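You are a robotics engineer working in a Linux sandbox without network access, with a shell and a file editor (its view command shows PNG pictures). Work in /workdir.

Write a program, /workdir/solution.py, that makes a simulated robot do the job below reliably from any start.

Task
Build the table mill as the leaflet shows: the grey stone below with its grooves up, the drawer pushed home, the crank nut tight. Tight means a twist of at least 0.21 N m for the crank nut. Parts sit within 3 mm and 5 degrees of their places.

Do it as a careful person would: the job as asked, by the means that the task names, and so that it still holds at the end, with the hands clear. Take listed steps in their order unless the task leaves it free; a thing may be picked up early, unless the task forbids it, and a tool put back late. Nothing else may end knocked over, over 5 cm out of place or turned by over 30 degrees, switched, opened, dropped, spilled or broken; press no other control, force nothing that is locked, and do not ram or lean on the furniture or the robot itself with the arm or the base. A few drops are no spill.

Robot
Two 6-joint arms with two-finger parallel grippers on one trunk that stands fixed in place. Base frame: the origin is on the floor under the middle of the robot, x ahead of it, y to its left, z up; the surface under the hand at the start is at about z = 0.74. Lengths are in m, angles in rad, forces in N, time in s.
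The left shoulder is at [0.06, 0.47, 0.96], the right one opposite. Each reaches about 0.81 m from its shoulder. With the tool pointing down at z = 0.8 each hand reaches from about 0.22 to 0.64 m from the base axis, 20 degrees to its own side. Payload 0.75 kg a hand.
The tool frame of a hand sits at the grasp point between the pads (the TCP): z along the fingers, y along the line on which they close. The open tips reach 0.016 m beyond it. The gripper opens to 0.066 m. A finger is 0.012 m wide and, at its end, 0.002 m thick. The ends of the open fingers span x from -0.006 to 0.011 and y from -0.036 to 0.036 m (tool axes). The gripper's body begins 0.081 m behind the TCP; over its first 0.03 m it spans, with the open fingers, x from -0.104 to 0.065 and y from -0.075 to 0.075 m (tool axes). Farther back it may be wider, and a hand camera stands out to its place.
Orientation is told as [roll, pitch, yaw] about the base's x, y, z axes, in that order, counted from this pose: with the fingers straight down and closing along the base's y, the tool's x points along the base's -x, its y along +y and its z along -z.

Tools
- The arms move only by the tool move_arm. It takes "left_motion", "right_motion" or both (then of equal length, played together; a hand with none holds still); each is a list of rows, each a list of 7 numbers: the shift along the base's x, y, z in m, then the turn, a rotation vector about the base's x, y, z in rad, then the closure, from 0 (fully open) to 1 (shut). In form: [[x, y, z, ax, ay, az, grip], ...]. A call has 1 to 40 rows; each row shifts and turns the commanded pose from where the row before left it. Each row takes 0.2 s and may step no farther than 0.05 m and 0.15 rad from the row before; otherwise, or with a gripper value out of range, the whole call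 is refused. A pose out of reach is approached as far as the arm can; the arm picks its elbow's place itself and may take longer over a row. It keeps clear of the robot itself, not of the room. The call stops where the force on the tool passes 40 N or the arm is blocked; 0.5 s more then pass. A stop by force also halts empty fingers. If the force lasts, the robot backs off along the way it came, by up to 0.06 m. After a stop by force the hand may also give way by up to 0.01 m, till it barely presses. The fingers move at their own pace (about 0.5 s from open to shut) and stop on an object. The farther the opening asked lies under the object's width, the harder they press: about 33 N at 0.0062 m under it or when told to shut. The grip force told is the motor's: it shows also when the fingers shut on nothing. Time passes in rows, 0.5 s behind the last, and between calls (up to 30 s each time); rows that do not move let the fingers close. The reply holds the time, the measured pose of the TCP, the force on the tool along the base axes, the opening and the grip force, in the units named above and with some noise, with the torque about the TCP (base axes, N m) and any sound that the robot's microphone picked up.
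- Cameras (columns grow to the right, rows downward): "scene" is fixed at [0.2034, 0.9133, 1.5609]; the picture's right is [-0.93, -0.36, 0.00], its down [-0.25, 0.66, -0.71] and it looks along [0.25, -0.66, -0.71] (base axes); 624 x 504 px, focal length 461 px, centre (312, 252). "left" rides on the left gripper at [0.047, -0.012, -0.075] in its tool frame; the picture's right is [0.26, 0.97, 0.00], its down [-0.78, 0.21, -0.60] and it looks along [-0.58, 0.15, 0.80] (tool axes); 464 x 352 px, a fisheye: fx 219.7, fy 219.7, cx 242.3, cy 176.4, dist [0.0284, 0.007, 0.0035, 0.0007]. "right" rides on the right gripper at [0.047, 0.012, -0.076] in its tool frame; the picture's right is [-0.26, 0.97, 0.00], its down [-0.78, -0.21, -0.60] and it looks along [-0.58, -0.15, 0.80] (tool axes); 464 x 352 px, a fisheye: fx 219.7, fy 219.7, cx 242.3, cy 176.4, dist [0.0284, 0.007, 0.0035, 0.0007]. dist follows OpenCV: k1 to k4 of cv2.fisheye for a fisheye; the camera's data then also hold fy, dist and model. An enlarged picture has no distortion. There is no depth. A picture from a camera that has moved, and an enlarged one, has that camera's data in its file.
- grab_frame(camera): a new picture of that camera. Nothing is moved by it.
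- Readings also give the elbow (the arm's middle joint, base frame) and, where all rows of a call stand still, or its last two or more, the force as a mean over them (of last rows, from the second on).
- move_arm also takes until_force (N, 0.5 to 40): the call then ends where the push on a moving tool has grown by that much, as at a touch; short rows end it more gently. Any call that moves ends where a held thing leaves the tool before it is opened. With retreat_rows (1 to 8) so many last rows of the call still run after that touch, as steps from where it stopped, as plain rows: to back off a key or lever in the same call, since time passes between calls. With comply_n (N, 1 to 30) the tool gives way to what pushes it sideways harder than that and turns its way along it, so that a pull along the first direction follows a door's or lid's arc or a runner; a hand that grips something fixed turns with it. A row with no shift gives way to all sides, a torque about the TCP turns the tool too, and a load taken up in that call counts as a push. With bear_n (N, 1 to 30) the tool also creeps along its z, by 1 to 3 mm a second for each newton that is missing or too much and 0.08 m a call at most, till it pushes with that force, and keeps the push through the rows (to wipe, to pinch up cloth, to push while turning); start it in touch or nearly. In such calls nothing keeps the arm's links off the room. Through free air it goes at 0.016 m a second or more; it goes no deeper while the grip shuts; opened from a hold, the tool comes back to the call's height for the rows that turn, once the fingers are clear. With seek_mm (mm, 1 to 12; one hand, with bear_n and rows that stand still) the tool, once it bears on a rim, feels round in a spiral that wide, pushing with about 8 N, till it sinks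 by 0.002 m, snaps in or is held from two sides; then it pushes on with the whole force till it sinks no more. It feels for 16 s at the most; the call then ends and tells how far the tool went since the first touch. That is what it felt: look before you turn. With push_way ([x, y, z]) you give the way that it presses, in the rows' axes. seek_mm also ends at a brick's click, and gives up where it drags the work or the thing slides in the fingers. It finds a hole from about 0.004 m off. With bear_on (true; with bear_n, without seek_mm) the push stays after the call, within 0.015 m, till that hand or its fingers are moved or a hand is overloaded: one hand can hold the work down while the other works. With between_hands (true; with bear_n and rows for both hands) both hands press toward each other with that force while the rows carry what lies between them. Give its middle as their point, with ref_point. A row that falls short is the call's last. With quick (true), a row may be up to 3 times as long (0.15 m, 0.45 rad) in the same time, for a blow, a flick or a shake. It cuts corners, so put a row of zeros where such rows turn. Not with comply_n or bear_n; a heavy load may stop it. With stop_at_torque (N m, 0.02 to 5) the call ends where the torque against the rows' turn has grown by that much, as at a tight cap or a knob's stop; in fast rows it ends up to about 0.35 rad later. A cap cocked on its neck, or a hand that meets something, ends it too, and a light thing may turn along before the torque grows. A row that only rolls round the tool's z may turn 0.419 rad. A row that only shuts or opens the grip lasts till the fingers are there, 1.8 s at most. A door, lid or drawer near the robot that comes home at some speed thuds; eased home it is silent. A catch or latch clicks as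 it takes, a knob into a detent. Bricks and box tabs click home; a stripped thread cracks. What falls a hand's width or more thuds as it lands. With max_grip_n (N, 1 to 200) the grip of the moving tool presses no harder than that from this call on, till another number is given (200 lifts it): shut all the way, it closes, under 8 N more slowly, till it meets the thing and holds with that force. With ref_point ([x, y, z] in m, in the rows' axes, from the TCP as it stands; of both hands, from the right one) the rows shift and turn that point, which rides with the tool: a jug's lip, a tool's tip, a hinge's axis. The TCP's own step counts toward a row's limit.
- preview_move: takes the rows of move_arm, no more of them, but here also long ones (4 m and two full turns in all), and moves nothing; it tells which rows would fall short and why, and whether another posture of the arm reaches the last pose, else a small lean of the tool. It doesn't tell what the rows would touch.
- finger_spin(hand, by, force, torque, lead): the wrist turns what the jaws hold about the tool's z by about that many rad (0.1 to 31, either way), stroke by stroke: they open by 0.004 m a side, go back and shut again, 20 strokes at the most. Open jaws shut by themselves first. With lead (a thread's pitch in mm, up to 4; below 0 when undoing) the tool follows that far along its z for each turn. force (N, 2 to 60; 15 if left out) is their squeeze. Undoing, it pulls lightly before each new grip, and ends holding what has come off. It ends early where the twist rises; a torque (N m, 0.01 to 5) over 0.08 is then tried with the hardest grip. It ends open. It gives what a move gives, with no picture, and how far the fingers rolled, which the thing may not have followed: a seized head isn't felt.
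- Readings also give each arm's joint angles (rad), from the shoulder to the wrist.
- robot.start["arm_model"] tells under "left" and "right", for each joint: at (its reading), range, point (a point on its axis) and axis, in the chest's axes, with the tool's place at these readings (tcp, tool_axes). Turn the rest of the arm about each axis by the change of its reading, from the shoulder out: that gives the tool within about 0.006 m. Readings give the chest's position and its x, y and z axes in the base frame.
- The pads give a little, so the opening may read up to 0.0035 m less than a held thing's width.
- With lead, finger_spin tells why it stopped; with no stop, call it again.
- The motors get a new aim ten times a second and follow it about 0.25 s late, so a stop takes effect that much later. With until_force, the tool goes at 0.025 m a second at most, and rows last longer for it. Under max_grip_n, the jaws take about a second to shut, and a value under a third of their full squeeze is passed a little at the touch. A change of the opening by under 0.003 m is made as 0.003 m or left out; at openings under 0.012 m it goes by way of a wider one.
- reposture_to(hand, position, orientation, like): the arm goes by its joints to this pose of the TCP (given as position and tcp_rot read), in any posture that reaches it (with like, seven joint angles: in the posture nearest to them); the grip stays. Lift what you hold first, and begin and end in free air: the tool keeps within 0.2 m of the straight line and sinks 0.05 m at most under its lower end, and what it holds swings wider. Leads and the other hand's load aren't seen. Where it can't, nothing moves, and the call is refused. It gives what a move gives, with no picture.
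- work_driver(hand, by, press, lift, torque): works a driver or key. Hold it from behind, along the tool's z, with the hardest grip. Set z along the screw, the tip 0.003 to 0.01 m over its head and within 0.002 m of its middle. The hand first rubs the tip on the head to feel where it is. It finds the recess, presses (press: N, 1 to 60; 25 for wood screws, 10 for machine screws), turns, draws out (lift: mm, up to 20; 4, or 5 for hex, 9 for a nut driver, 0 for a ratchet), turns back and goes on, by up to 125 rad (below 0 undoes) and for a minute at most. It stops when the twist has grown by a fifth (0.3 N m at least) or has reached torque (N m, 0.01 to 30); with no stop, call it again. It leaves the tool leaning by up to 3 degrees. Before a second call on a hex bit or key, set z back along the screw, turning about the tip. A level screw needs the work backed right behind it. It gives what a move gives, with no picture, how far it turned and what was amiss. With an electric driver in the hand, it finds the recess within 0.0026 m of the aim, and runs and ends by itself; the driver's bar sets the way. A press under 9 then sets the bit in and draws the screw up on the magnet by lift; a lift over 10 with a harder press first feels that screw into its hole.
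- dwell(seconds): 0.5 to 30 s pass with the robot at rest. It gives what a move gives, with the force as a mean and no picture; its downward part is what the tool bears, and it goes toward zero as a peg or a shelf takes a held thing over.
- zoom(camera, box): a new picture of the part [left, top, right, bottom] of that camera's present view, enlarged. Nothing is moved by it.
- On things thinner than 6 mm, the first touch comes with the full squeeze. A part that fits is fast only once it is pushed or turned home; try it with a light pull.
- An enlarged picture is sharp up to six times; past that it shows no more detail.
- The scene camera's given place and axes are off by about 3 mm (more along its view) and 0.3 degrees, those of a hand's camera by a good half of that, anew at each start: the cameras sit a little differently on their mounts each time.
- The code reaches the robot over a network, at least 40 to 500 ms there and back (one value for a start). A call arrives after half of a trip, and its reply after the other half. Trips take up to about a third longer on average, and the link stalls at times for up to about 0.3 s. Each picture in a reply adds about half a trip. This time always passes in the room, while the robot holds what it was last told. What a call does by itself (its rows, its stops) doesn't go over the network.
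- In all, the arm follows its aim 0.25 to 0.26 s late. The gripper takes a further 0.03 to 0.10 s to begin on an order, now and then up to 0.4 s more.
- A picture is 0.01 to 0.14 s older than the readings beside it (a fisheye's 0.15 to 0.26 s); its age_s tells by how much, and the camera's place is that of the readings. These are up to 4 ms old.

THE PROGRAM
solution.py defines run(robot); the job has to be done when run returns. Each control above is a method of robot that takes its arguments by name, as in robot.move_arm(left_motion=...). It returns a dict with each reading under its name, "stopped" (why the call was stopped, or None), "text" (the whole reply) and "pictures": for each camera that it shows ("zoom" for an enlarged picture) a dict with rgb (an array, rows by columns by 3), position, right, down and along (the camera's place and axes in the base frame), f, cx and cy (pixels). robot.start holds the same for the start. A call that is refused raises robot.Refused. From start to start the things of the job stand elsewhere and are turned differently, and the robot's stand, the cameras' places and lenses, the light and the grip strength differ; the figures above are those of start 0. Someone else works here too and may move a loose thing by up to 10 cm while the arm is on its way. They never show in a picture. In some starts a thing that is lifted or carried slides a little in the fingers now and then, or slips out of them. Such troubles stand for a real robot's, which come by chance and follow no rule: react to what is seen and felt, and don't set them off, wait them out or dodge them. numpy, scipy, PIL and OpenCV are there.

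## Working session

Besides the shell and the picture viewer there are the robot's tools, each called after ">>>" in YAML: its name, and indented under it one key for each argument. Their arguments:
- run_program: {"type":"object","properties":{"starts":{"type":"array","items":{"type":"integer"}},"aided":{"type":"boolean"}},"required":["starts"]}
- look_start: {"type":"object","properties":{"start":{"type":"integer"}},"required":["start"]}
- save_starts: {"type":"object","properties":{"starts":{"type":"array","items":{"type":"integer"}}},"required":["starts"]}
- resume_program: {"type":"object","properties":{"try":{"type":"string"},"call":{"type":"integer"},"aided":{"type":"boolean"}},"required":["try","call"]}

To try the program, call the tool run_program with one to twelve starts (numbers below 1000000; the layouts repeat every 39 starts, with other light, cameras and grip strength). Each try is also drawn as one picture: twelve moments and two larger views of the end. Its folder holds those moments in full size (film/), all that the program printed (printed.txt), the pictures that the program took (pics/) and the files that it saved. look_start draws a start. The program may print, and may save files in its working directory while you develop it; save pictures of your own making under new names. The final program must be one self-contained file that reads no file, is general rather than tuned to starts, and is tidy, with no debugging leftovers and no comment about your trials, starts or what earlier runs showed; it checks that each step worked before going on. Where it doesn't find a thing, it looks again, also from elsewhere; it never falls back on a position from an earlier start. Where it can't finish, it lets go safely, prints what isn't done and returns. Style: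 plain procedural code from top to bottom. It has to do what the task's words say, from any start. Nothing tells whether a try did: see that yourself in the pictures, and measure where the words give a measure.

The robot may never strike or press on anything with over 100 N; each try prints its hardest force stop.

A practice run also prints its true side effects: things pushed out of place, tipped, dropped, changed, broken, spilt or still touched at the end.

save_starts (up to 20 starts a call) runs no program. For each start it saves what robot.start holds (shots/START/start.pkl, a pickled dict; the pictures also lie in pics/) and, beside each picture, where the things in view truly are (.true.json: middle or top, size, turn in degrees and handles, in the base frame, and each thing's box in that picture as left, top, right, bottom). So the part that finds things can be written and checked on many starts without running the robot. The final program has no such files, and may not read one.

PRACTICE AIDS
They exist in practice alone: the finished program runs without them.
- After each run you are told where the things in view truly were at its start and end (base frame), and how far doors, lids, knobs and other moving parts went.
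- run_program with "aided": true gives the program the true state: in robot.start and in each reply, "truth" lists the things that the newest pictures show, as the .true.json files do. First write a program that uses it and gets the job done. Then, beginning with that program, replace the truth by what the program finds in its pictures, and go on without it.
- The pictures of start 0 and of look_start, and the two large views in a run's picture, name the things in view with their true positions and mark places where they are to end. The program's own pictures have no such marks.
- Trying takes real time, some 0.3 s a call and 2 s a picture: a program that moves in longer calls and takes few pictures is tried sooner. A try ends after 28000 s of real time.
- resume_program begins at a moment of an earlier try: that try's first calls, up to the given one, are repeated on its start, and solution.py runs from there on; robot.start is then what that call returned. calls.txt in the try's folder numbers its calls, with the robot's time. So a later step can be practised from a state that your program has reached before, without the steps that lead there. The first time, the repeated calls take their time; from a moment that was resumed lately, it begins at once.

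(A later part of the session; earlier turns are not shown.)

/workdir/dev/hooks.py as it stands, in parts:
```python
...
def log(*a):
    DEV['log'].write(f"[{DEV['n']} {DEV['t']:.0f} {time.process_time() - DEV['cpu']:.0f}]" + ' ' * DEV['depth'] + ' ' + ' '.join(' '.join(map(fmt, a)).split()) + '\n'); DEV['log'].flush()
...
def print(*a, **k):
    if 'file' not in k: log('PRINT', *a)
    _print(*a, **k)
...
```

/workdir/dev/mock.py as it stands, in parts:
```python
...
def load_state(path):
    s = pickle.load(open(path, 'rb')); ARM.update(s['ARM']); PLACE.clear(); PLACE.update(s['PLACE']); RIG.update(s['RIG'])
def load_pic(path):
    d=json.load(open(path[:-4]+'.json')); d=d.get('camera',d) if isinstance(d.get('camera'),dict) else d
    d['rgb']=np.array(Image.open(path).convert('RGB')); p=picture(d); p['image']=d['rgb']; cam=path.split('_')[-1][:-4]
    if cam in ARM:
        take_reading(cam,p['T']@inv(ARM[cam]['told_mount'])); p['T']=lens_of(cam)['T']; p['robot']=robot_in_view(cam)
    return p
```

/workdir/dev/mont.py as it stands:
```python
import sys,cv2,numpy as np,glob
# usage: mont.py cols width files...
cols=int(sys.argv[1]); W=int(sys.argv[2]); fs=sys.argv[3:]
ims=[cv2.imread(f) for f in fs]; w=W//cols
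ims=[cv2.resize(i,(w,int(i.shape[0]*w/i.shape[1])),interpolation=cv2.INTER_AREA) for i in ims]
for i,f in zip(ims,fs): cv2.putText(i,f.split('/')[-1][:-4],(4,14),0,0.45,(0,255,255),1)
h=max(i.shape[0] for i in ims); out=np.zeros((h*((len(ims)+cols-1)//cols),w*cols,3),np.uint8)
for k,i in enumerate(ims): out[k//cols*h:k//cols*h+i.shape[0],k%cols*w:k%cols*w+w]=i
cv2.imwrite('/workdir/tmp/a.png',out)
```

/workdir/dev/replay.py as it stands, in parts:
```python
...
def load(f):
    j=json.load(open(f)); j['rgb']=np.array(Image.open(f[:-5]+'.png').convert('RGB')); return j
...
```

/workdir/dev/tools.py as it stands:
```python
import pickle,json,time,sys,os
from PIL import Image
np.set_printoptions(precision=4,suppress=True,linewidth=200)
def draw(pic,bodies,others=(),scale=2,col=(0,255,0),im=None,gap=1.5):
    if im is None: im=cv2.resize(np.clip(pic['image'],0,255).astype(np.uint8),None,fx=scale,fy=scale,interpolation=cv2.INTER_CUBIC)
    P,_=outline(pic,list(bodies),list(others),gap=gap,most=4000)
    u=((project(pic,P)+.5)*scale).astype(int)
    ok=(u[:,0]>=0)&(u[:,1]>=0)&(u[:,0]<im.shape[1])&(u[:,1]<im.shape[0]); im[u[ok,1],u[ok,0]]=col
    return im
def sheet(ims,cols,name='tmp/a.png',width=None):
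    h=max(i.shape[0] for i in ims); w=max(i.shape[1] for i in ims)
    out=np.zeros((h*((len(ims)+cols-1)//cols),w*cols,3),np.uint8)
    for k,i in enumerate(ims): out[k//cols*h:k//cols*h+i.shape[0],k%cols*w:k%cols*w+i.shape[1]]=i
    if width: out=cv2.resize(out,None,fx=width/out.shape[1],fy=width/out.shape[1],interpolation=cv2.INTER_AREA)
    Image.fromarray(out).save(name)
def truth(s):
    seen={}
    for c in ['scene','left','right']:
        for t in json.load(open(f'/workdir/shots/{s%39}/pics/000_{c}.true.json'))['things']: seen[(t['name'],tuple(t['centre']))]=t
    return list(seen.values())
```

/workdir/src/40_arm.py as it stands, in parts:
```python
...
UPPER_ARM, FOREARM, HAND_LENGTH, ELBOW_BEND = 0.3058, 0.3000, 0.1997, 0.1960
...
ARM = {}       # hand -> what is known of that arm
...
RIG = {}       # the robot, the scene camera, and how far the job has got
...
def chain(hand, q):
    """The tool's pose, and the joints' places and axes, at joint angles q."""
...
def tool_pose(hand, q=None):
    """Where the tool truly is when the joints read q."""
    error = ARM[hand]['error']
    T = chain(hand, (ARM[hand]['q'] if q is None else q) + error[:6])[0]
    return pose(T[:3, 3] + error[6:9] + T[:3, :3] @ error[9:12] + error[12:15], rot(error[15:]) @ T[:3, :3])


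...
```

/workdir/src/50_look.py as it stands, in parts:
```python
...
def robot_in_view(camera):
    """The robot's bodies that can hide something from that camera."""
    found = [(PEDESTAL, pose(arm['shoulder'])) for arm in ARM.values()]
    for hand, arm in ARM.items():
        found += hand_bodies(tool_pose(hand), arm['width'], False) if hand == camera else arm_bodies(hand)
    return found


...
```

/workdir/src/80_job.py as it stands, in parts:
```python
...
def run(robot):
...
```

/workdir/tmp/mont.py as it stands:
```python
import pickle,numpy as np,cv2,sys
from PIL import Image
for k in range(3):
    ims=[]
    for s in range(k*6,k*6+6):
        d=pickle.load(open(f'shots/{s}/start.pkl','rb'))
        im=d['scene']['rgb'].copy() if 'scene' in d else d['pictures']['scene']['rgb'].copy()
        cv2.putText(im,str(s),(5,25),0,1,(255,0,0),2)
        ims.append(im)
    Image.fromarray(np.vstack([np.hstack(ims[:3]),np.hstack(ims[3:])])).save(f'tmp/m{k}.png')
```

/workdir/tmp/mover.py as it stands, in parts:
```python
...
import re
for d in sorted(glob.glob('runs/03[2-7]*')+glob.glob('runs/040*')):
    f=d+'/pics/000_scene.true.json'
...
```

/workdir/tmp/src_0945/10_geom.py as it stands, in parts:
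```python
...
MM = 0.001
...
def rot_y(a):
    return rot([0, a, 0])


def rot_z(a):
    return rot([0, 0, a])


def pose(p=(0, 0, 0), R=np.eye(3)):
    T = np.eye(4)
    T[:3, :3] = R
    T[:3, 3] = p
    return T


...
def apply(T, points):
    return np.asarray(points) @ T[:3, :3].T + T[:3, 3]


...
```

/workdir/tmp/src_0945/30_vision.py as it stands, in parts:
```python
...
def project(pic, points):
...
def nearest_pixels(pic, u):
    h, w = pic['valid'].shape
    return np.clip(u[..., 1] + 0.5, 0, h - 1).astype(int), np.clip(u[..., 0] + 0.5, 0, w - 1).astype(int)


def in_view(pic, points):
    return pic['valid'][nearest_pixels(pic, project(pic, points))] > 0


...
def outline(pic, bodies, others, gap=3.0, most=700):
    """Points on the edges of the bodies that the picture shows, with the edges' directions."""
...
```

```bash
cd /workdir && cat src/75_finish.py dev/hooks.py dev/mock.py dev/ctx.sh dev/pics.py dev/r1.py
```

```text
# ---------------------------------------------------------------- the drawer and the nut

TIGHT = 0.34        # the twist that is put on the nut, N m; the task asks for 0.21
SWEEP = 44          # of one stroke on the nut, degrees
PAST_NUT = 0.038    # the opening at which the fingers swing back round the nut


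def on_base(place, yaw=0):
    return PLACE['base'] @ pose(np.array(place) * MM, rot_z(yaw * DEG))


def push_drawer():
    """Pushes the drawer home with the fingertips on either side of its knob."""
    opening, ahead = 0.026, PLACE['base'][:3, 0]
    front = apply(PLACE['drawer'], np.array([-25.2, 0, 20]) * MM)
    way = (on_base(DRAWER_HOME) - PLACE['drawer'])[:3, 3] @ ahead
    hands, others = list(ARM), fixed_bodies('drawer')
    turns = [PLACE['base'][:3, :3] @ rot_y(-tilt * DEG) @ TOOL_DOWN @ rot_z(roll) for tilt in (24, 32, 40, 48, 56)
             for roll in (0, np.pi)]
    corners = [max(np.array([[-1.6, 0, 16], [8.5, 0, 16]]) * MM, key=lambda p: R @ p @ ahead) for R in turns]
    tools = np.array([pose(front - R @ p, R) for R, p in zip(turns, corners)])
    stages = [shifted(tools, along * ahead + up * UP) for along, up in ((-0.015, 0.025), (-0.012, 0), (way, 0))]

    def check(h, k):
        return tightness(min(gap(hand_bodies(T[k], opening), others, floor=True) for T in stages)), (hands[h], k)

    plan = cheapest(np.array([np.max([strain(hand, T) for T in stages], 0) for hand in hands]), check, 16)[1]
    if plan is None:
        raise Setback('no hand can get at the drawer to push it')
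    hand, k = plan
    make_room(OTHER[hand], posed_bodies(hand, [T[k] for T in stages], opening))
    ARM[hand]['grip'] = 1 - opening / FULL_OPENING
    travel(hand, stages[0][k])
    calibrate(snap(hand))
    settle(hand, stages[1][k], 2 * MM, corners[k], 4)
    slide(hand, shifted(tools[k], -0.004 * ahead), 0.008, point=corners[k])
    if way > 0.012:
        slide(hand, shifted(tools[k], (way - 0.008) * ahead), 0.008, 5, corners[k], 0.1)
    left = slide(hand, shifted(tools[k], (way + 0.006) * ahead), 0.003, 2, corners[k], 0.1)
    PLACE['drawer'] = shifted(PLACE['drawer'], np.clip(way + 0.006 - left, 0, way) * ahead)
    slide(hand, shifted(tool_pose(hand), -0.035 * ahead + 0.015 * UP), 0.015, point=corners[k], askew=0.1)
    check_base()
    confirm('drawer', hand, [OTHER[hand], 'scene'], spread_of([4 * MM, 1 * MM, 0.5 * MM], 0.01))


def plan_strokes():
    """The hand, and its grasp on the nut, that can swing clockwise round the stud through a whole stroke."""
    hands, others, steps = list(ARM), fixed_bodies('nut'), range(SWEEP // 4 + 1)
    holds = np.array([[pose(14.5 * MM * UP, rot_z(-az * DEG) @ rot_y(-tilt * DEG) @ TOOL_DOWN @ rot_z(roll))
                       @ pose([-2.5 * MM, 0, -12 * MM]) for tilt in range(14, 39, 3) for roll in (0, np.pi)]
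                      for az in range(0, 360, 4)])
    tools, known = on_base(NUT_HOME) @ holds, {}

    def room(k, i):
        if (k, i) not in known:
            known[k, i] = gap(hand_bodies(tools[k, i], PAST_NUT), others)
        return known[k, i]

    def check(h, k, i):
        cost = 2 * tightness(min(room((k + step) % len(holds), i) for step in steps) - 1 * MM)
        if cost == np.inf:
            return cost, None
        more, away = way_out(hands[h], tools[k, i], PAST_NUT, (MESH['nut'], on_base(NUT_HOME)), others)
        return cost + more, (hands[h], holds[k, i], away)

    each = np.array([hold_costs(hand, 'nut', tools, 0.008) for hand in hands])
    plan = cheapest(np.max([np.roll(each, -step, 1) for step in steps], 0), check, 2000)[1]
    if plan is None:
        raise Setback('no hand has room to turn the nut')
    return plan


def tighten():
    """Runs the nut down its thread with a light grip, stroke by stroke, then turns it tight with a firm one."""
    hand, G, away = plan_strokes()
    arm, point = ARM[hand], inv(G)[:3, 3]
    bias = {0: np.zeros(6), SWEEP: np.zeros(6)}     # by how much the joints fall short at the ends of a stroke

    def height():
        return (PLACE['nut'] - on_base(NUT_HOME))[2, 3]

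    def tool_at(angle):
        return shifted(on_base(NUT_HOME, -angle), height() * UP) @ G

    def swing(end):
        start = -rotvec((tool_pose(hand) @ inv(tool_at(0)))[:3, :3])[2] / DEG
        shares = np.linspace(0, 1, 9)[1:]
        with suppress(Slip):
            follow(hand, [joints_for(hand, tool_at(start + s * (end - start))) + s * bias[end] for s in shares], 2)
            bias[end] += 0.6 * (joints_for(hand, tool_at(end)) - arm['q'])

    def twist_felt():
        return (arm['wrench'][3:] + np.cross((tool_pose(hand) - PLACE['nut'])[:3, 3], arm['wrench'][:3]))[2]

    def wring(wanted):
        """One stroke with the hardest grip, which ends where that twist is felt. Returns whether it was."""
        set_opening(hand, 0, max_grip_n=200)
        twists = [0.0]
        for step in np.diff([joints_for(hand, tool_at(angle)) for angle in range(0, SWEEP + 1, 4)], axis=0):
            if np.mean(twists[-2:]) < wanted:
                with suppress(Slip):
                    follow(hand, [arm['q'] + step / 2, arm['q'] + step], 2)
                twists.append(twist_felt())
        set_opening(hand, PAST_NUT)
        return np.mean(twists[-2:]) >= wanted

    def look():
        check_base()
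        turns = [twist(np.r_[0, 0, 0, angle * UP], middle('nut')) for angle in (-0.35, 0.35)]
        if not measure('nut', views('nut', hand), spread_of([0.6 * MM, 0.6 * MM, 1 * MM], [0, 0, 0.25]),
                       motions=turns):
            raise Setback('the nut is not to be made out on its stud')

    PLACE['nut'] = pose(PLACE['nut'][:3, 3], rot_z(heading(PLACE['nut'][:3, 0])))
    busy = posed_bodies(hand, [tool_at(0), tool_at(SWEEP), shifted(tool_at(0), away)], PAST_NUT)
    make_room(OTHER[hand], busy)
    arm['grip'] = 1 - PAST_NUT / FULL_OPENING
    travel(hand, shifted(tool_at(0), away))
    try:
        look()
        for share in (0.9, 0.4):
            settle(hand, shifted(tool_at(0), share * away), 2.5 * MM, point, 3)
        look()
        slide(hand, tool_at(0), 0.007, point=point)
        settle(hand, tool_at(0), 1.2 * MM, point, 3)
        friction, spare = [], 10
        for stroke in range(120):
            set_opening(hand, 0, max_grip_n=6)
            swing(SWEEP)
            friction.append(twist_felt())
            set_opening(hand, PAST_NUT)
            swing(0)
            if stroke % 4 == 0:
                look()
            spare -= height() < 2 * MM
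            if spare == 0:
                break
        else:
            raise Setback('the nut does not run down its thread')
        for stroke in range(10):
            look()
            settle(hand, tool_at(0), 1.2 * MM, point, 3)
            tight = wring(np.percentile(friction, 25) + max(TIGHT - 0.02 * stroke, 0.26))
            check_base()
            swing(0)
            if tight:
                return
        raise Setback('the nut does not get tight')
    finally:
        set_opening(hand, PAST_NUT, max_grip_n=200)
        back_away(hand, PAST_NUT, away)


# ---- development hooks
import os, sys, time, pickle, copy, traceback
os.makedirs('dbg', exist_ok=True)
np.set_printoptions(precision=1, suppress=True, linewidth=200)
cv2.setNumThreads(1)
DEV = dict(n=0, t=0.0, log=open('log.txt', 'w'), depth=0, k=0, cpu=time.process_time())
def fmt(x): return '[' + ' '.join(f'{v:.1f}'.replace('-0.0', '0').replace('.0', '') for v in x) + ']' if isinstance(x, np.ndarray) and x.ndim == 1 else str(x)
def log(*a):
    DEV['log'].write(f"[{DEV['n']} {DEV['t']:.0f} {time.process_time() - DEV['cpu']:.0f}]" + ' ' * DEV['depth'] + ' ' + ' '.join(' '.join(map(fmt, a)).split()) + '\n'); DEV['log'].flush()
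class Proxy:
    def __init__(s, r): s.r = r; s.start = r.start; s.Refused = r.Refused
    def __getattr__(s, name):
        f = getattr(s.r, name)
        def call(**k):
            r = f(**k); DEV['n'] += 1; DEV['t'] = r.get('t', DEV['t'])
            if name not in ('grab_frame', 'zoom'):
                DEV['g'] = max(r['left_gripper_force'], r['right_gripper_force'])
                extra = [l for l in r['text'].split('\n') if l and not l.startswith(('t:', 'left_', 'right_', 'chest')) and 'joints allow' not in l and 'stops so far' not in l]
                if extra or r['stopped']: log('REPLY', r['stopped'], extra)
            if DEV.get('until', 1e9) < DEV['t']: raise RuntimeError('time')
            return r
        return call
def traced(name, show=None, state=False):
    f = globals()[name]
    def g(*a, **k):
        if state: save_state(name)
        log('>', name, *[x for x in a if isinstance(x, (str, float, int))]); DEV['depth'] += 1
        try: r = f(*a, **k)
        except Setback as e: log('! Setback', e); raise
        finally: DEV['depth'] -= 1
        if show: log('<', name, show(r, *a, **k))
        return r
    globals()[name] = g
def flat(t): return [y for x in t for y in flat(x)] if isinstance(t, tuple) else [t]
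def quiet(name, show):
    f = globals()[name]
    def g(*a, **k):
        n = DEV['n']; r = f(*a, **k); log(name, f"({DEV['n'] - n})", *flat(show(r, *a, **k))); return r
    globals()[name] = g
def save_state(tag):
    rig = {k: v for k, v in RIG.items() if k not in ('robot', 'scene')}
    slim = lambda p: {k: v for k, v in p.items() if k in ('T', 'f', 'dist', 'c', 'valid', 'robot') and k != 'robot'}
    pickle.dump(dict(ARM={h: dict(a, lens=slim(a['lens'])) for h, a in ARM.items()}, PLACE=PLACE, RIG=dict(rig, scene=slim(RIG['scene']))), open(f"dbg/state_{DEV['n']}.pkl", 'wb'))
def overlay(pic, bodies, others, tag, crop=None):
    im = np.clip(255 * (pic['rgb'] / 255) ** 0.8, 0, 255).astype(np.uint8)
    im = cv2.resize(im, None, fx=2, fy=2, interpolation=cv2.INTER_CUBIC)
    for B, O, col in ((others, bodies, (0, 200, 255)), (bodies, others, (0, 255, 0))):
        if B:
            u = ((project(pic, outline(pic, B, O, gap=2, most=1500)[0]) + .5) * 2).astype(int)
            ok = (u[:, 0] >= 0) & (u[:, 1] >= 0) & (u[:, 0] < im.shape[1]) & (u[:, 1] < im.shape[0]); im[u[ok, 1], u[ok, 0]] = col
    if pic.get('camera') != 'scene': im = im[::-1, ::-1]
    cv2.imwrite(f"dbg/{DEV['n']:04d}_{tag}_{pic.get('camera')}.jpg", im[..., ::-1], [1, 85])
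_picture = picture
def picture(d): return dict(_picture(d), rgb=d['rgb'])
_align = align
def align(*a, **k):
    DEV['fit'] = _align(*a, **k); return DEV['fit']
_measure = measure
def measure(name, pics, prior, *a, **k):
    T0 = PLACE[name]; c = MESH[kind(name)]['centre']; r = _measure(name, pics, prior, *a, **k); T = PLACE[name]
    each = [refine([p], [(MESH[kind(name)], T)], all_but(name), apply(T0, c), prior * 1e-3, np.zeros(prior.shape[1]), (1,), 300) for p in pics]
    score = sum(e['support'] for e in each) / max(1, sum(e['count'] for e in each))
    log('measure', name, r, f"score {score:.2f}", ' '.join(f"{p['camera'][0]}:{e['score']:.2f}/{e['count']}" for p, e in list(zip(pics, each))[:4]), 'moved', difference(T @ pose(c), T0 @ pose(c)) * 1e3)
    if DRAW or not r or score < 0.52:
        for p in pics[:3]: overlay(p, [(MESH[kind(name)], T)], all_but(name), name)
    if name in STEPS and norm((T - seat_of(name))[:2, 3]) < 0.01: log('  OFF', name, difference(T, seat_of(name))[:5] * 1e3, 'yaw', round(np.degrees(wrap(heading((inv(seat_of(name)) @ T)[:3, 0]), 2 * np.pi / FOLD[kind(name)])), 1), holder(name) or 'free')
    return r
_calibrate = calibrate
def calibrate(pic, *a):
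    h = pic['camera']; T0 = tool_pose(h); r = _calibrate(pic, *a); f = DEV['fit']
    log('calibrate', h, r, f"score {f['score']:.2f}/{f['count']}", difference(tool_pose(h), T0) * 1e3, 'r', ARM[h]['error'][12:] * 1e3)
    if not r: overlay(pic, all_but(), [], 'cal')
    return r
_send = send
def send(hand, aims, rest=0, **o):
    r = _send(hand, aims, rest, **o); a = ARM[hand]
    print(hand, a['held'], *np.r_[a['q'], a['aim'], a['slack'], a['wrench'], a['width']].round(4), file=DEV.setdefault('j', open('joints.txt', 'a')), flush=True)
    return r
def tilt_of(T): return round(np.degrees(np.arccos(-T[2, 2])))
DRAW = False
quiet('settle', lambda r, h, T, within=0, point=(0, 0, 0), *a, **k: (h, miss(h, T, point) * 1e3))
quiet('slide', lambda r, h, T, stride=0, push=0, point=(0, 0, 0), *a, **k: (h, f'left {r * 1e3:.1f}', miss(h, T, point) * 1e3, ARM[h]['wrench'][:3]))
quiet('travel', lambda r, h, T: (h, miss(h, T, (0, 0, 0)) * 1e3))
quiet('relax', lambda r, h, *a: (h, ARM[h]['wrench'][:3]))
quiet('set_opening', lambda r, h, w, **k: (h, f"{w * 1e3:.1f} -> {ARM[h]['width'] * 1e3:.1f}"))
quiet('calibrate_mount', lambda r, h, s: (h, difference(ARM[h]['mount'], ARM[h]['told_mount']) * 1e3, DEV['fit']['score']))
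quiet('plan_fetching', lambda r, name, *a: (name, round(r[0], 1), r[1] and (r[1]['hand'], 'tilt', tilt_of(PLACE[name] @ r[1]['G']), 'camz', round((PLACE[name] @ r[1]['G'])[2, 0], 2), 'w', round(r[1]['width'] * 1e3, 1), 'at', r[1]['G'][:3, 3] * 1e3)))
_check_base = check_base
def check_base():
    T = PLACE['base']; r = _check_base(); log('check_base', f"{DEV['fit']['score']:.2f}/{DEV['fit']['count']}", difference(PLACE['base'], T)[[0, 1, 5]] * 1e3); return r
_accept = accept
def accept(found, least=0.4):
    _accept(found, least)
    for name in sorted({f[2] for f in found}):
        if name not in PLACE or max(f[0] for f in found if f[2] == name) < 0.5: log('finds', name, name in PLACE, *[f"{s:.2f}@{(apply(T, MESH[kind(name)]['centre'])[:2] * 1e3).round()}" for s, T, n in sorted(found, key=lambda f: -f[0]) if n == name][:5])
for _n in ('survey', 'take', 'hand_over', 'set_down', 'push_drawer', 'tighten', 'take_stock', 'put_away'): traced(_n, state=_n != 'survey')
quiet('all_in_place', lambda r: r)
quiet('plan_strokes', lambda r: (r[0], 'tilt', tilt_of(r[1]), 'az', round(np.degrees(heading(r[1][:3, 2]))), 'camz', round(r[1][2, 0], 2)))
_follow = follow
def follow(hand, path, rest=0, **o):
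    _follow(hand, path, rest, **o); a = ARM[hand]
    if rest == 2: log('swing', len(path), 'az', round(np.degrees(heading(tool_pose(hand)[:3, 2]))), 'TZ', round((a['wrench'][3:] + np.cross((tool_pose(hand) - PLACE['nut'])[:3, 3], a['wrench'][:3]))[2], 2), 'w', round(a['width'] * 1e3, 1), 'g', DEV.get('g'), (tool_pose(hand) - PLACE['nut'])[:3, 3] * 1e3, a['wrench'][:3])
traced('mount', state=True)
_print = print
def print(*a, **k):
    if 'file' not in k: log('PRINT', *a)
    _print(*a, **k)
QUIET = True
_run = run
def run(robot):
    try: (main if 'main' in globals() else _run)(Proxy(robot))
    except Exception: log(traceback.format_exc()); _print(traceback.format_exc()[-300:])
    import resource; save_state('end'); log('END', 'MB', resource.getrusage(0).ru_maxrss // 1024)
def restore(robot, path):
    s = pickle.load(open(path, 'rb')); ARM.update(s['ARM']); PLACE.update(s['PLACE']); RIG.update(mounted=[], lost={}, whim=0.0); RIG.update(s['RIG'], robot=robot); DEV['n'] = int(path.split('_')[-1][:-4])
exec(open('/workdir/dev/env2.py').read())
NAME={'flour drawer':'drawer','bed stone':'bed','mill spindle':'spindle','iron rynd':'rynd','runner stone':'runner','stone case':'case','brass damsel':'damsel','turned leg':'leg','hopper frame':'frame','mill hopper':'hopper','hopper lid':'lid','crank handle':'crank','crank nut':'nut'}
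YAW0={'drawer':90,'frame':90}
class Fake: pass
def load_start(s):
    r=Fake(); r.start=pickle.load(open(f'/workdir/shots/{s}/start.pkl','rb')); PLACE.clear(); connect(r); return r
def true_places(s):
    ts=truth(s); sp=[t for t in ts if t['name']=='mill spindle'][0]['centre']; off=np.r_[sp[0]-.35,sp[1]-.52,0]
    B=pose(np.array([.525,.155,.752])+off)
    out=dict(base=B,mat=B,rack=B@pose([-.175,-.395,0]),block=B@pose([-.175,.365,0]))
    keep=dict(PLACE); PLACE.update(out)
    for k in range(4): out[f'leg{k+1}']=out['rack']@pose([0,.075-.05*k,0])
    for t in ts:
        n=NAME[t['name']]
        if n=='leg': continue
        m=MESH[n]; R=rot_z((t['yaw']+YAW0.get(n,0))*DEG)
        if t['tilt']>45: R=R@min(rests(n),key=lambda R:abs(np.degrees(np.arccos(R[2,2]))-t['tilt']))
        c=np.r_[t['centre'][:2],.752]+R@(m['mass_centre']-m['centre'])*[1,1,0]
        out[n]=laid(m,R,c[None])[0] if t['tilt'] else pose(np.r_[t['centre'][:2],.752]-R@(m['centre']*[1,1,0]),R)
    PLACE.clear(); PLACE.update(keep)
    return out
def load_state(path):
    s = pickle.load(open(path, 'rb')); ARM.update(s['ARM']); PLACE.clear(); PLACE.update(s['PLACE']); RIG.update(s['RIG'])
def load_pic(path):
    d=json.load(open(path[:-4]+'.json')); d=d.get('camera',d) if isinstance(d.get('camera'),dict) else d
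    d['rgb']=np.array(Image.open(path).convert('RGB')); p=picture(d); p['image']=d['rgb']; cam=path.split('_')[-1][:-4]
    if cam in ARM:
        take_reading(cam,p['T']@inv(ARM[cam]['told_mount'])); p['T']=lens_of(cam)['T']; p['robot']=robot_in_view(cam)
    return p
#!/bin/bash
# ctx.sh run pattern before after [nth]
f=/workdir/runs/$1/log.txt; n=$(grep -nE "$2" $f | sed -n "${5:-1}p" | cut -d: -f1); sed -n "$((n-$3>0?n-$3:1)),$((n+$4))p" $f | cut -c1-${W:-170}
import sys,os,re
# usage: pics.py rundir call... -> picture files of these calls (or the next picture call)
d=sys.argv[1]
calls=[l.split() for l in open(d+'/calls.txt') if l[0].isdigit()]
pc=[int(c[0]) for c in calls if c[-1] in('grab_frame','zoom')]
fs=sorted((f for f in os.listdir(d+'/pics') if f.endswith('.png') and int(f.split('_')[0])>0),key=lambda f:int(f.split('_')[0]))
off=len(fs)-len(pc)
for a in sys.argv[2:]:
    k=next(i for i,c in enumerate(pc) if c>=int(a)); print(d+'/pics/'+fs[k+off],end=' ')


def main(robot):
    restore(robot, '/workdir/runs/040_start58/dbg/state_1026.pkl'); note(robot.start); ARM['right']['aim'] = ARM['right']['q']
    hand = 'left'; arm = ARM[hand]; JOINT_ENDS[1, 4] = 2.15
    def hop(tag):
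        pic = snap('scene', apply(PLACE['base'], [-0.02, -0.03, 0.1]), 0.19)
        fit = align([pic], bodies_of(['hopper']), all_but('hopper'), middle('hopper'), spread_of(1 * MM, 0.01), 0)
        log(tag, round(fit['score'], 2), ARM['left']['q'] * 100, ARM['right']['q'] * 100)
    plan = plan_setting(hand, 'crank', seat_of('crank') @ twins('crank'), 0.052)[1]; seat = plan['seat']
    tool_at = lambda h: shifted(seat, h * UP) @ inv(arm['in_hand'])
    busy = posed_bodies(hand, [tool_at(0), tool_at(.062), shifted(tool_at(0), plan['away'])], plan['opening'])
    travel(hand, tool_at(.062)); hop('left')
    for k in range(3):
        stand_by('right', busy, apply(shifted(seat, .032 * UP), dots(MESH['crank'], 0.012)), unit(apply(seat, MESH['crank']['centre']) - apply(tool_at(0), arm['mount'][:3, 3])))
        hop('right')
        go_home('right'); hop('home')
```

```bash
cd /workdir && cat dev/env2.py; ls runs | tail -20; ls runs/040_start73/ runs/040_start73/dbg | head -80; cat tmp/insp2.py
```

```text
import glob
for _f in sorted(glob.glob('/workdir/src/*.py'))+['/workdir/dev/tools.py']: exec(compile(open(_f).read(),_f,'exec'))
037_start26
037_start3
037_start31
037_start8
038_start31
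039_start31
040_start40
040_start43
040_start48
040_start49
040_start50
040_start58
040_start62
040_start66
040_start73
041_start58
042_start58
043_start58
044_start58
045_start58
runs/040_start73/:
calls.txt
dbg
film
film.png
joints.txt
log.txt
pics
printed.txt
solution.py

runs/040_start73/dbg:
0359_cal_left.jpg
0364_cal_left.jpg
0768_leg4_left.jpg
0768_leg4_right.jpg
0768_leg4_scene.jpg
0964_leg1_left.jpg
0964_leg1_scene.jpg
state_1009.pkl
state_1011.pkl
state_1024.pkl
state_1026.pkl
state_1039.pkl
state_1041.pkl
state_1054.pkl
state_1056.pkl
state_1069.pkl
state_1071.pkl
state_1084.pkl
state_1088.pkl
state_111.pkl
state_113.pkl
state_129.pkl
state_157.pkl
state_159.pkl
state_178.pkl
state_224.pkl
state_226.pkl
state_246.pkl
state_291.pkl
state_293.pkl
state_309.pkl
state_33.pkl
state_35.pkl
state_355.pkl
state_357.pkl
state_374.pkl
state_432.pkl
state_434.pkl
state_451.pkl
state_495.pkl
state_497.pkl
state_516.pkl
state_557.pkl
state_559.pkl
state_56.pkl
state_575.pkl
state_614.pkl
state_616.pkl
state_634.pkl
state_667.pkl
state_683.pkl
state_720.pkl
state_722.pkl
state_739.pkl
state_800.pkl
state_802.pkl
state_821.pkl
state_844.pkl
state_85.pkl
state_878.pkl
state_880.pkl
state_898.pkl
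state_924.pkl
state_964.pkl
state_966.pkl
state_979.pkl
state_981.pkl
state_994.pkl
exec(open('dev/mock.py').read())
import glob,re,subprocess
d='runs/037_start31'
L=open(d+'/log.txt').read().split('\n')
for i,l in enumerate(L):
    m=re.match(r'\[(\d+) .*> take_stock',l)
    if m and int(m[1])>1500:
        load_state(f'{d}/dbg/state_{m[1]}.pkl')
        n=re.match(r'\[(\d+)',next(x for x in L[i:] if 'check_base' in x))[1]
        f=subprocess.run(['python3','dev/pics.py',d,n],capture_output=True,text=True).stdout.split()[0]
        p=load_pic(f); p['T']=RIG['scene']['T']; p['robot']=[]
        out=[]
        for n in RIG['mounted']:
            fit=align([p],[(MESH[kind(n)],PLACE[n])],all_but(n),middle(n),spread_of(1*MM,.01),0)
            if fit['count']>10: out.append('%s %.2f/%d'%(n,fit['score'],fit['count']))
        print(m[1],f,*out)
```

```bash
cd /workdir && export OMP_NUM_THREADS=1 OPENBLAS_NUM_THREADS=1 && cat dev/tools.py | head -60; cat > tmp/rob.py <<'E'
exec(open('dev/mock.py').read())
import subprocess
def draw(p, tag):
    im=cv2.resize(p['image'],None,fx=2,fy=2,interpolation=cv2.INTER_CUBIC)
    im=np.clip(255*(im/255)**0.6,0,255).astype(np.uint8)
    B=robot_in_view('scene')
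    u=((project(p,outline(dict(p,robot=[]),B,[],gap=1,most=6000)[0])+.5)*2).astype(int)
    ok=(u[:,0]>=0)&(u[:,1]>=0)&(u[:,0]<im.shape[1])&(u[:,1]<im.shape[0]); im[u[ok,1],u[ok,0]]=(0,255,0)
    cv2.imwrite(f'tmp/{tag}.png',im[...,::-1])
for k,a in enumerate(sys.argv[1:]):
    d,n=a.split(':'); d='runs/'+d
    load_state(f'{d}/dbg/state_{n}.pkl')
    L=open(d+'/log.txt').read()
    # the scene zoom nearest after this state
    for c in range(int(n),int(n)+8):
        f=subprocess.run(['python3','dev/pics.py',d,str(c)],capture_output=True,text=True).stdout.split()[0]
        j=json.load(open(f[:-4]+'.json')); j=j.get('camera',j) if isinstance(j.get('camera'),dict) else j
        if j['position'][2]>1.4: break
    p=load_pic(f); p['T']=RIG['scene']['T']; print(f); draw(p,f'rob{k}')
E
ls runs/040_start73/dbg | tail -30; grep -n "> mount" runs/040_start73/log.txt
```

```text
import pickle,json,time,sys,os
from PIL import Image
np.set_printoptions(precision=4,suppress=True,linewidth=200)
def draw(pic,bodies,others=(),scale=2,col=(0,255,0),im=None,gap=1.5):
    if im is None: im=cv2.resize(np.clip(pic['image'],0,255).astype(np.uint8),None,fx=scale,fy=scale,interpolation=cv2.INTER_CUBIC)
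    P,_=outline(pic,list(bodies),list(others),gap=gap,most=4000)
    u=((project(pic,P)+.5)*scale).astype(int)
    ok=(u[:,0]>=0)&(u[:,1]>=0)&(u[:,0]<im.shape[1])&(u[:,1]<im.shape[0]); im[u[ok,1],u[ok,0]]=col
    return im
def sheet(ims,cols,name='tmp/a.png',width=None):
    h=max(i.shape[0] for i in ims); w=max(i.shape[1] for i in ims)
    out=np.zeros((h*((len(ims)+cols-1)//cols),w*cols,3),np.uint8)
    for k,i in enumerate(ims): out[k//cols*h:k//cols*h+i.shape[0],k%cols*w:k%cols*w+i.shape[1]]=i
    if width: out=cv2.resize(out,None,fx=width/out.shape[1],fy=width/out.shape[1],interpolation=cv2.INTER_AREA)
    Image.fromarray(out).save(name)
def truth(s):
    seen={}
    for c in ['scene','left','right']:
        for t in json.load(open(f'/workdir/shots/{s%39}/pics/000_{c}.true.json'))['things']: seen[(t['name'],tuple(t['centre']))]=t
    return list(seen.values())
state_495.pkl
state_497.pkl
state_516.pkl
state_557.pkl
state_559.pkl
state_56.pkl
state_575.pkl
state_614.pkl
state_616.pkl
state_634.pkl
state_667.pkl
state_683.pkl
state_720.pkl
state_722.pkl
state_739.pkl
state_800.pkl
state_802.pkl
state_821.pkl
state_844.pkl
state_85.pkl
state_878.pkl
state_880.pkl
state_898.pkl
state_924.pkl
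state_964.pkl
state_966.pkl
state_979.pkl
state_981.pkl
state_994.pkl
state_996.pkl
46:[33 108 54] > mount drawer
105:[111 246 70] > mount bed
150:[157 316 79] > mount spindle
203:[224 417 97] > mount rynd
261:[291 512 106] > mount runner
316:[355 600 112] > mount case
375:[432 708 121] > mount damsel
432:[495 796 132] > mount leg1
486:[557 902 139] > mount leg2
539:[614 982 144] > mount leg3
638:[720 1148 162] > mount leg4
705:[800 1272 179] > mount frame
781:[878 1384 187] > mount hopper
860:[964 1526 208] > mount leg1
873:[979 1554 220] > mount leg1
886:[994 1574 231] > mount leg1
899:[1009 1595 242] > mount leg1
912:[1024 1616 253] > mount leg1
925:[1039 1636 264] > mount leg1
938:[1054 1656 275] > mount leg1
951:[1069 1677 286] > mount leg1
964:[1084 1698 297] > mount leg1
```

```bash
cd /workdir && export OMP_NUM_THREADS=1 OPENBLAS_NUM_THREADS=1 && python3 tmp/rob.py 040_start73:878 040_start73:800 040_start73:355 040_start73:157 040_start66:111 040_start73:557 && python3 dev/mont.py 3 1900 tmp/rob?.png
```

```text
runs/040_start73/pics/934_zoom.png
runs/040_start73/pics/855_zoom.png
runs/040_start73/pics/396_zoom.png
runs/040_start73/pics/186_zoom.pngTraceback (most recent call last):
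  File "/workdir/tmp/rob.py", line 12, in <module>
    load_state(f'{d}/dbg/state_{n}.pkl')
    ~~~~~~~~~~^^^^^^^^^^^^^^^^^^^^^^^^^^
  File "<string>", line 23, in load_state
FileNotFoundError: [Errno 2] No such file or directory: 'runs/040_start66/dbg/state_111.pkl'
```

View /workdir/tmp/a.png

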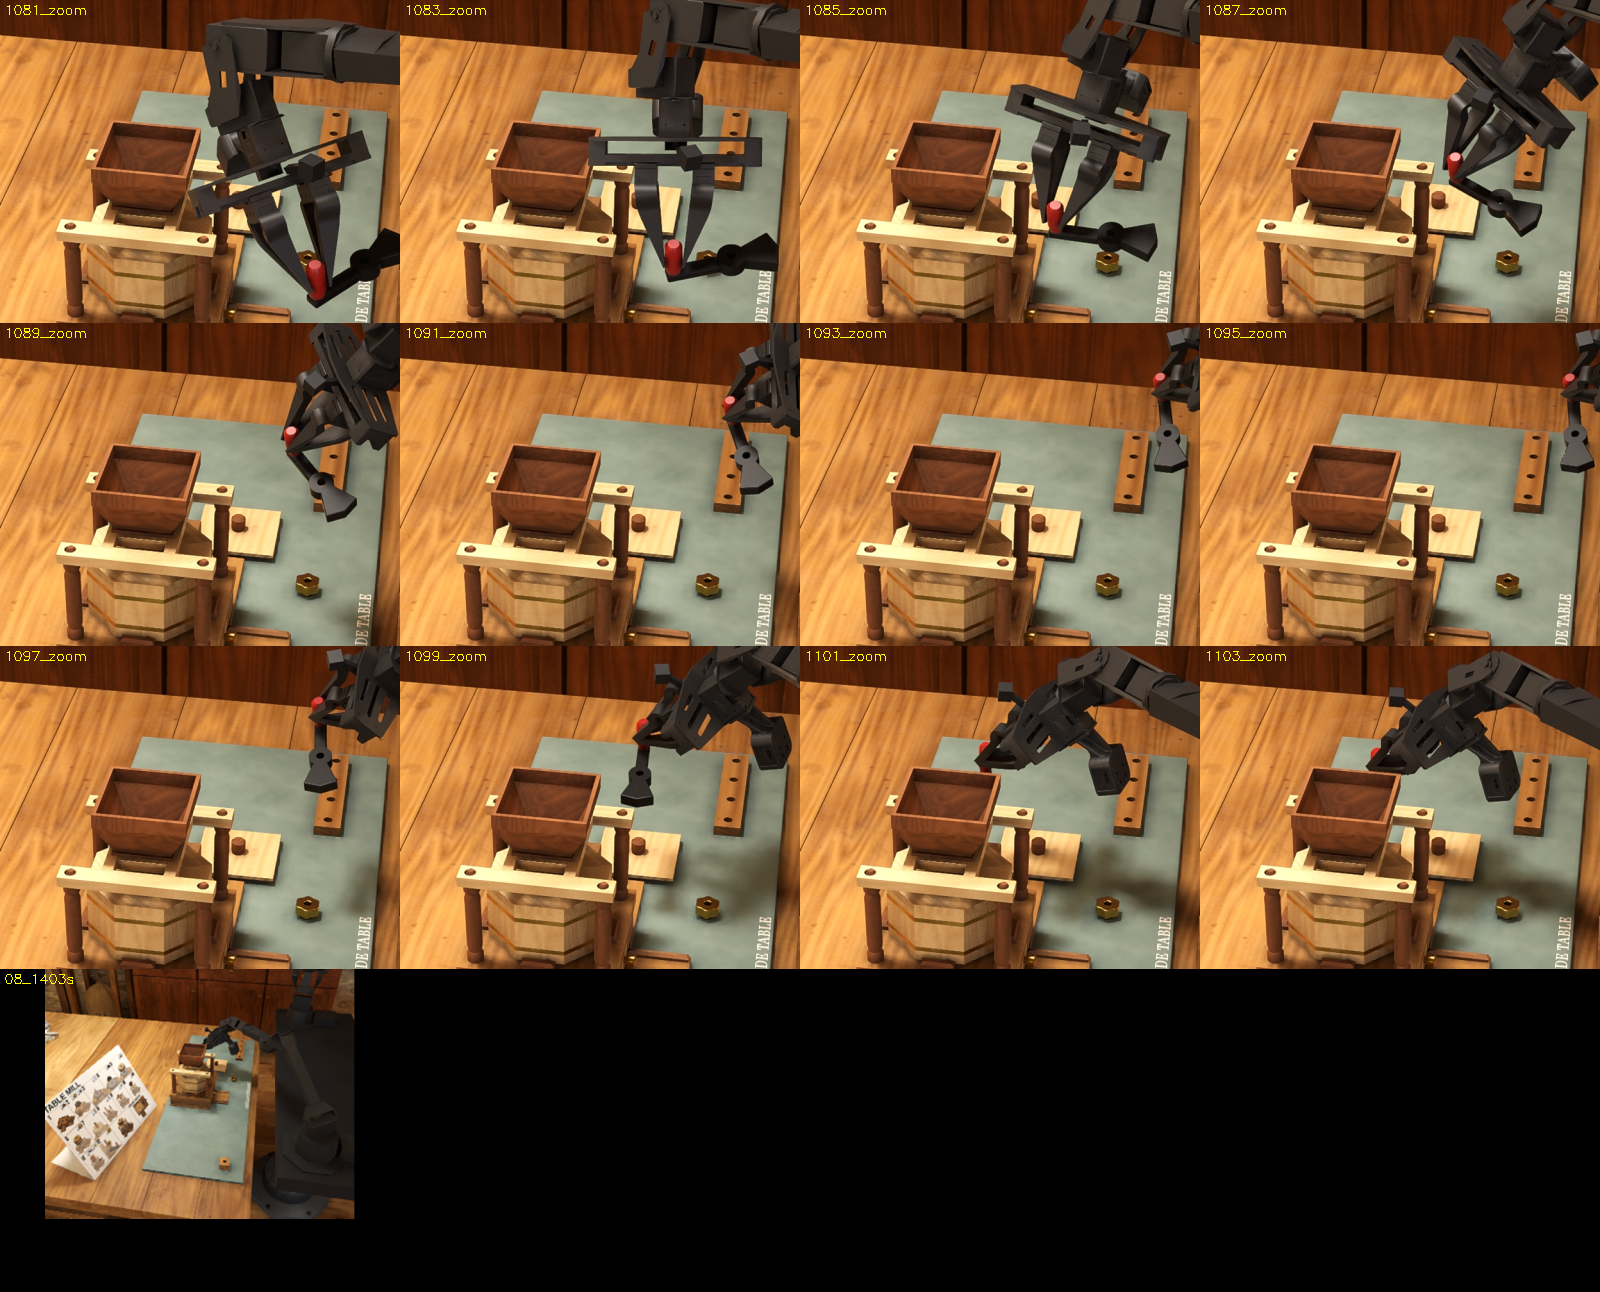

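```bash
cd /workdir && export OMP_NUM_THREADS=1 OPENBLAS_NUM_THREADS=1 && python3 tmp/rob.py 040_start73:878 040_start73:800 040_start73:355 040_start73:157 040_start73:720 040_start73:557 && python3 dev/mont.py 3 1900 tmp/rob?.png
```

```text
runs/040_start73/pics/934_zoom.png
runs/040_start73/pics/855_zoom.png
runs/040_start73/pics/396_zoom.png
runs/040_start73/pics/186_zoom.png
runs/040_start73/pics/773_zoom.png
runs/040_start73/pics/605_zoom.png
```

View /workdir/tmp/a.png

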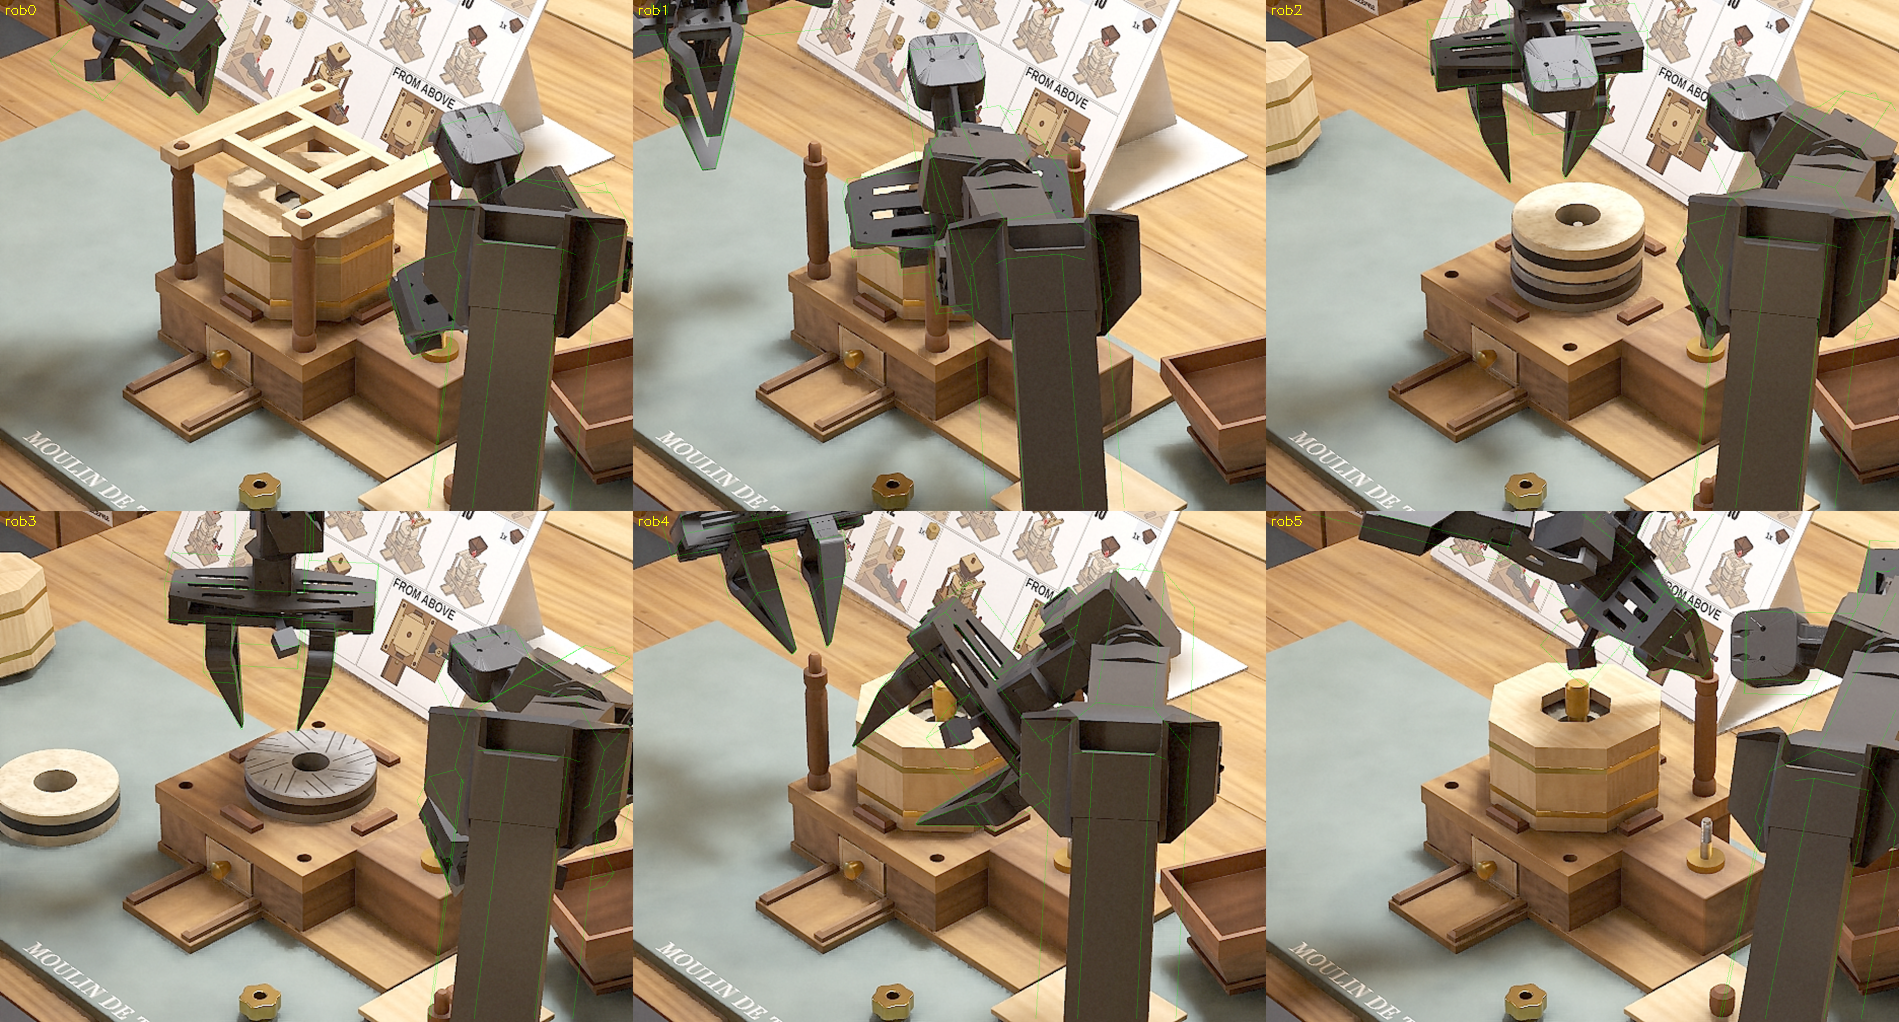

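```bash
cd /workdir && export OMP_NUM_THREADS=1 OPENBLAS_NUM_THREADS=1 && cat > tmp/carve.py <<'E'
exec(open('dev/mock.py').read())
import re
def files(d):
    calls=[l.split() for l in open(d+'/calls.txt') if l[0].isdigit()]
    pc=[int(c[0]) for c in calls if c[-1] in('grab_frame','zoom')]
    fs=sorted((f for f in os.listdir(d+'/pics') if f.endswith('.png') and int(f.split('_')[0])>0),key=lambda f:int(f.split('_')[0]))
    off=len(fs)-len(pc)
    return {c:d+'/pics/'+fs[k+off] for k,c in enumerate(pc)}
def vox(r,s): 
    ax=[np.arange(a,b+1,s) for a,b in r]; return ax,np.stack(np.meshgrid(*ax,indexing='ij'),-1).reshape(-1,3)*MM
G=dict(tool=vox([(-160,120),(-100,100),(-260,20)],4),fore=vox([(-120,120),(-100,100),(-120,380)],6),upper=vox([(-140,140),(-100,100),(-100,400)],6))
N={k:np.zeros(len(v[1])) for k,v in G.items()}; B={k:np.zeros(len(v[1])) for k,v in G.items()}
cnt=0
for d in sorted(glob.glob('runs/037*')+glob.glob('runs/040*')):
    F=files(d)
    for l in open(d+'/log.txt'):
        m=re.match(r'\[(\d+) .*> mount',l)
        if not m: continue
        n=int(m[1]); load_state(f'{d}/dbg/state_{n}.pkl')
        for c in (n,n+1,n+2):
            if c not in F or any(k not in F for k in range(min(n+1,c),c+1)): continue
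            j=json.load(open(F[c][:-4]+'.json')); j=j.get('camera',j) if isinstance(j.get('camera'),dict) else j
            if j['position'][2]<1.35: continue
            rgb=np.array(Image.open(F[c]).convert('RGB')); hsv=cv2.cvtColor(cv2.GaussianBlur(rgb,(0,0),1),cv2.COLOR_RGB2HSV).astype(int)
            bg=(hsv[...,2]>135)|((hsv[...,1]>110)&(hsv[...,2]>70))
            p=dict(T=RIG['scene']['T'],f=j['f'],dist=None,c=np.array([j['cx'],j['cy']])-.5,valid=np.pad(np.ones((bg.shape[0]-2,bg.shape[1]-2)),1))
            cnt+=1
            for h,a in ARM.items():
                q=a['q']+a['error'][:6]; _,P,A=chain(h,q); P=P+a['error'][6:9]
                fr=dict(tool=tool_pose(h),fore=pose(P[2],rot_z(q[0])@rot_y(q[1]+q[2])),upper=pose(P[0],rot_z(q[0])@rot_y(q[1]+ELBOW_BEND)))
                for k,T in fr.items():
                    if not in_view(p,apply(T,G[k][1][::997])).any(): continue
                    ij=nearest_pixels(p,project(p,apply(T,G[k][1]))); v=p['valid'][ij]>0
                    N[k]+=v; B[k]+=v&bg[ij]
print(cnt)
ims=[]
for k,(ax,P) in G.items():
    occ=((B[k]/np.maximum(N[k],1))+(N[k]<10)).reshape([len(a) for a in ax]); print(k,N[k].mean())
    for axis in (1,0):
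        im=np.clip(occ.min(axis)*600,0,255).astype(np.uint8).T; s=(ax[0][1]-ax[0][0])*2 if k=='tool' else 7
        im=cv2.cvtColor(cv2.resize(im,None,fx=s,fy=s,interpolation=cv2.INTER_NEAREST),cv2.COLOR_GRAY2RGB); a=ax[1-axis]; st=a[1]-a[0]
        for v in range(-400,401,40):
            x=int(((v-a[0])/st+.5)*s); y=int(((v-ax[2][0])/st+.5)*s)
            cv2.line(im,(x,0),(x,999),(255,0,0)); cv2.line(im,(0,y),(999,y),(255,0,0)); cv2.putText(im,str(v),(x,10),0,.35,(0,0,255)); cv2.putText(im,str(v),(0,y),0,.35,(0,0,255))
        ims.append(im)
out=np.zeros((620,sum(i.shape[1]+10 for i in ims),3),np.uint8); x=0
for i in ims: out[:i.shape[0],x:x+i.shape[1]]=i; x+=i.shape[1]+10
Image.fromarray(out).save('tmp/a.png')
E
time python3 tmp/carve.py
```

```text
1027
tool 750.2674267088307
fore 464.1754287080686
upper 230.26253799392097
real	1m14.977s
user	1m5.283s
sys	0m8.019s
```

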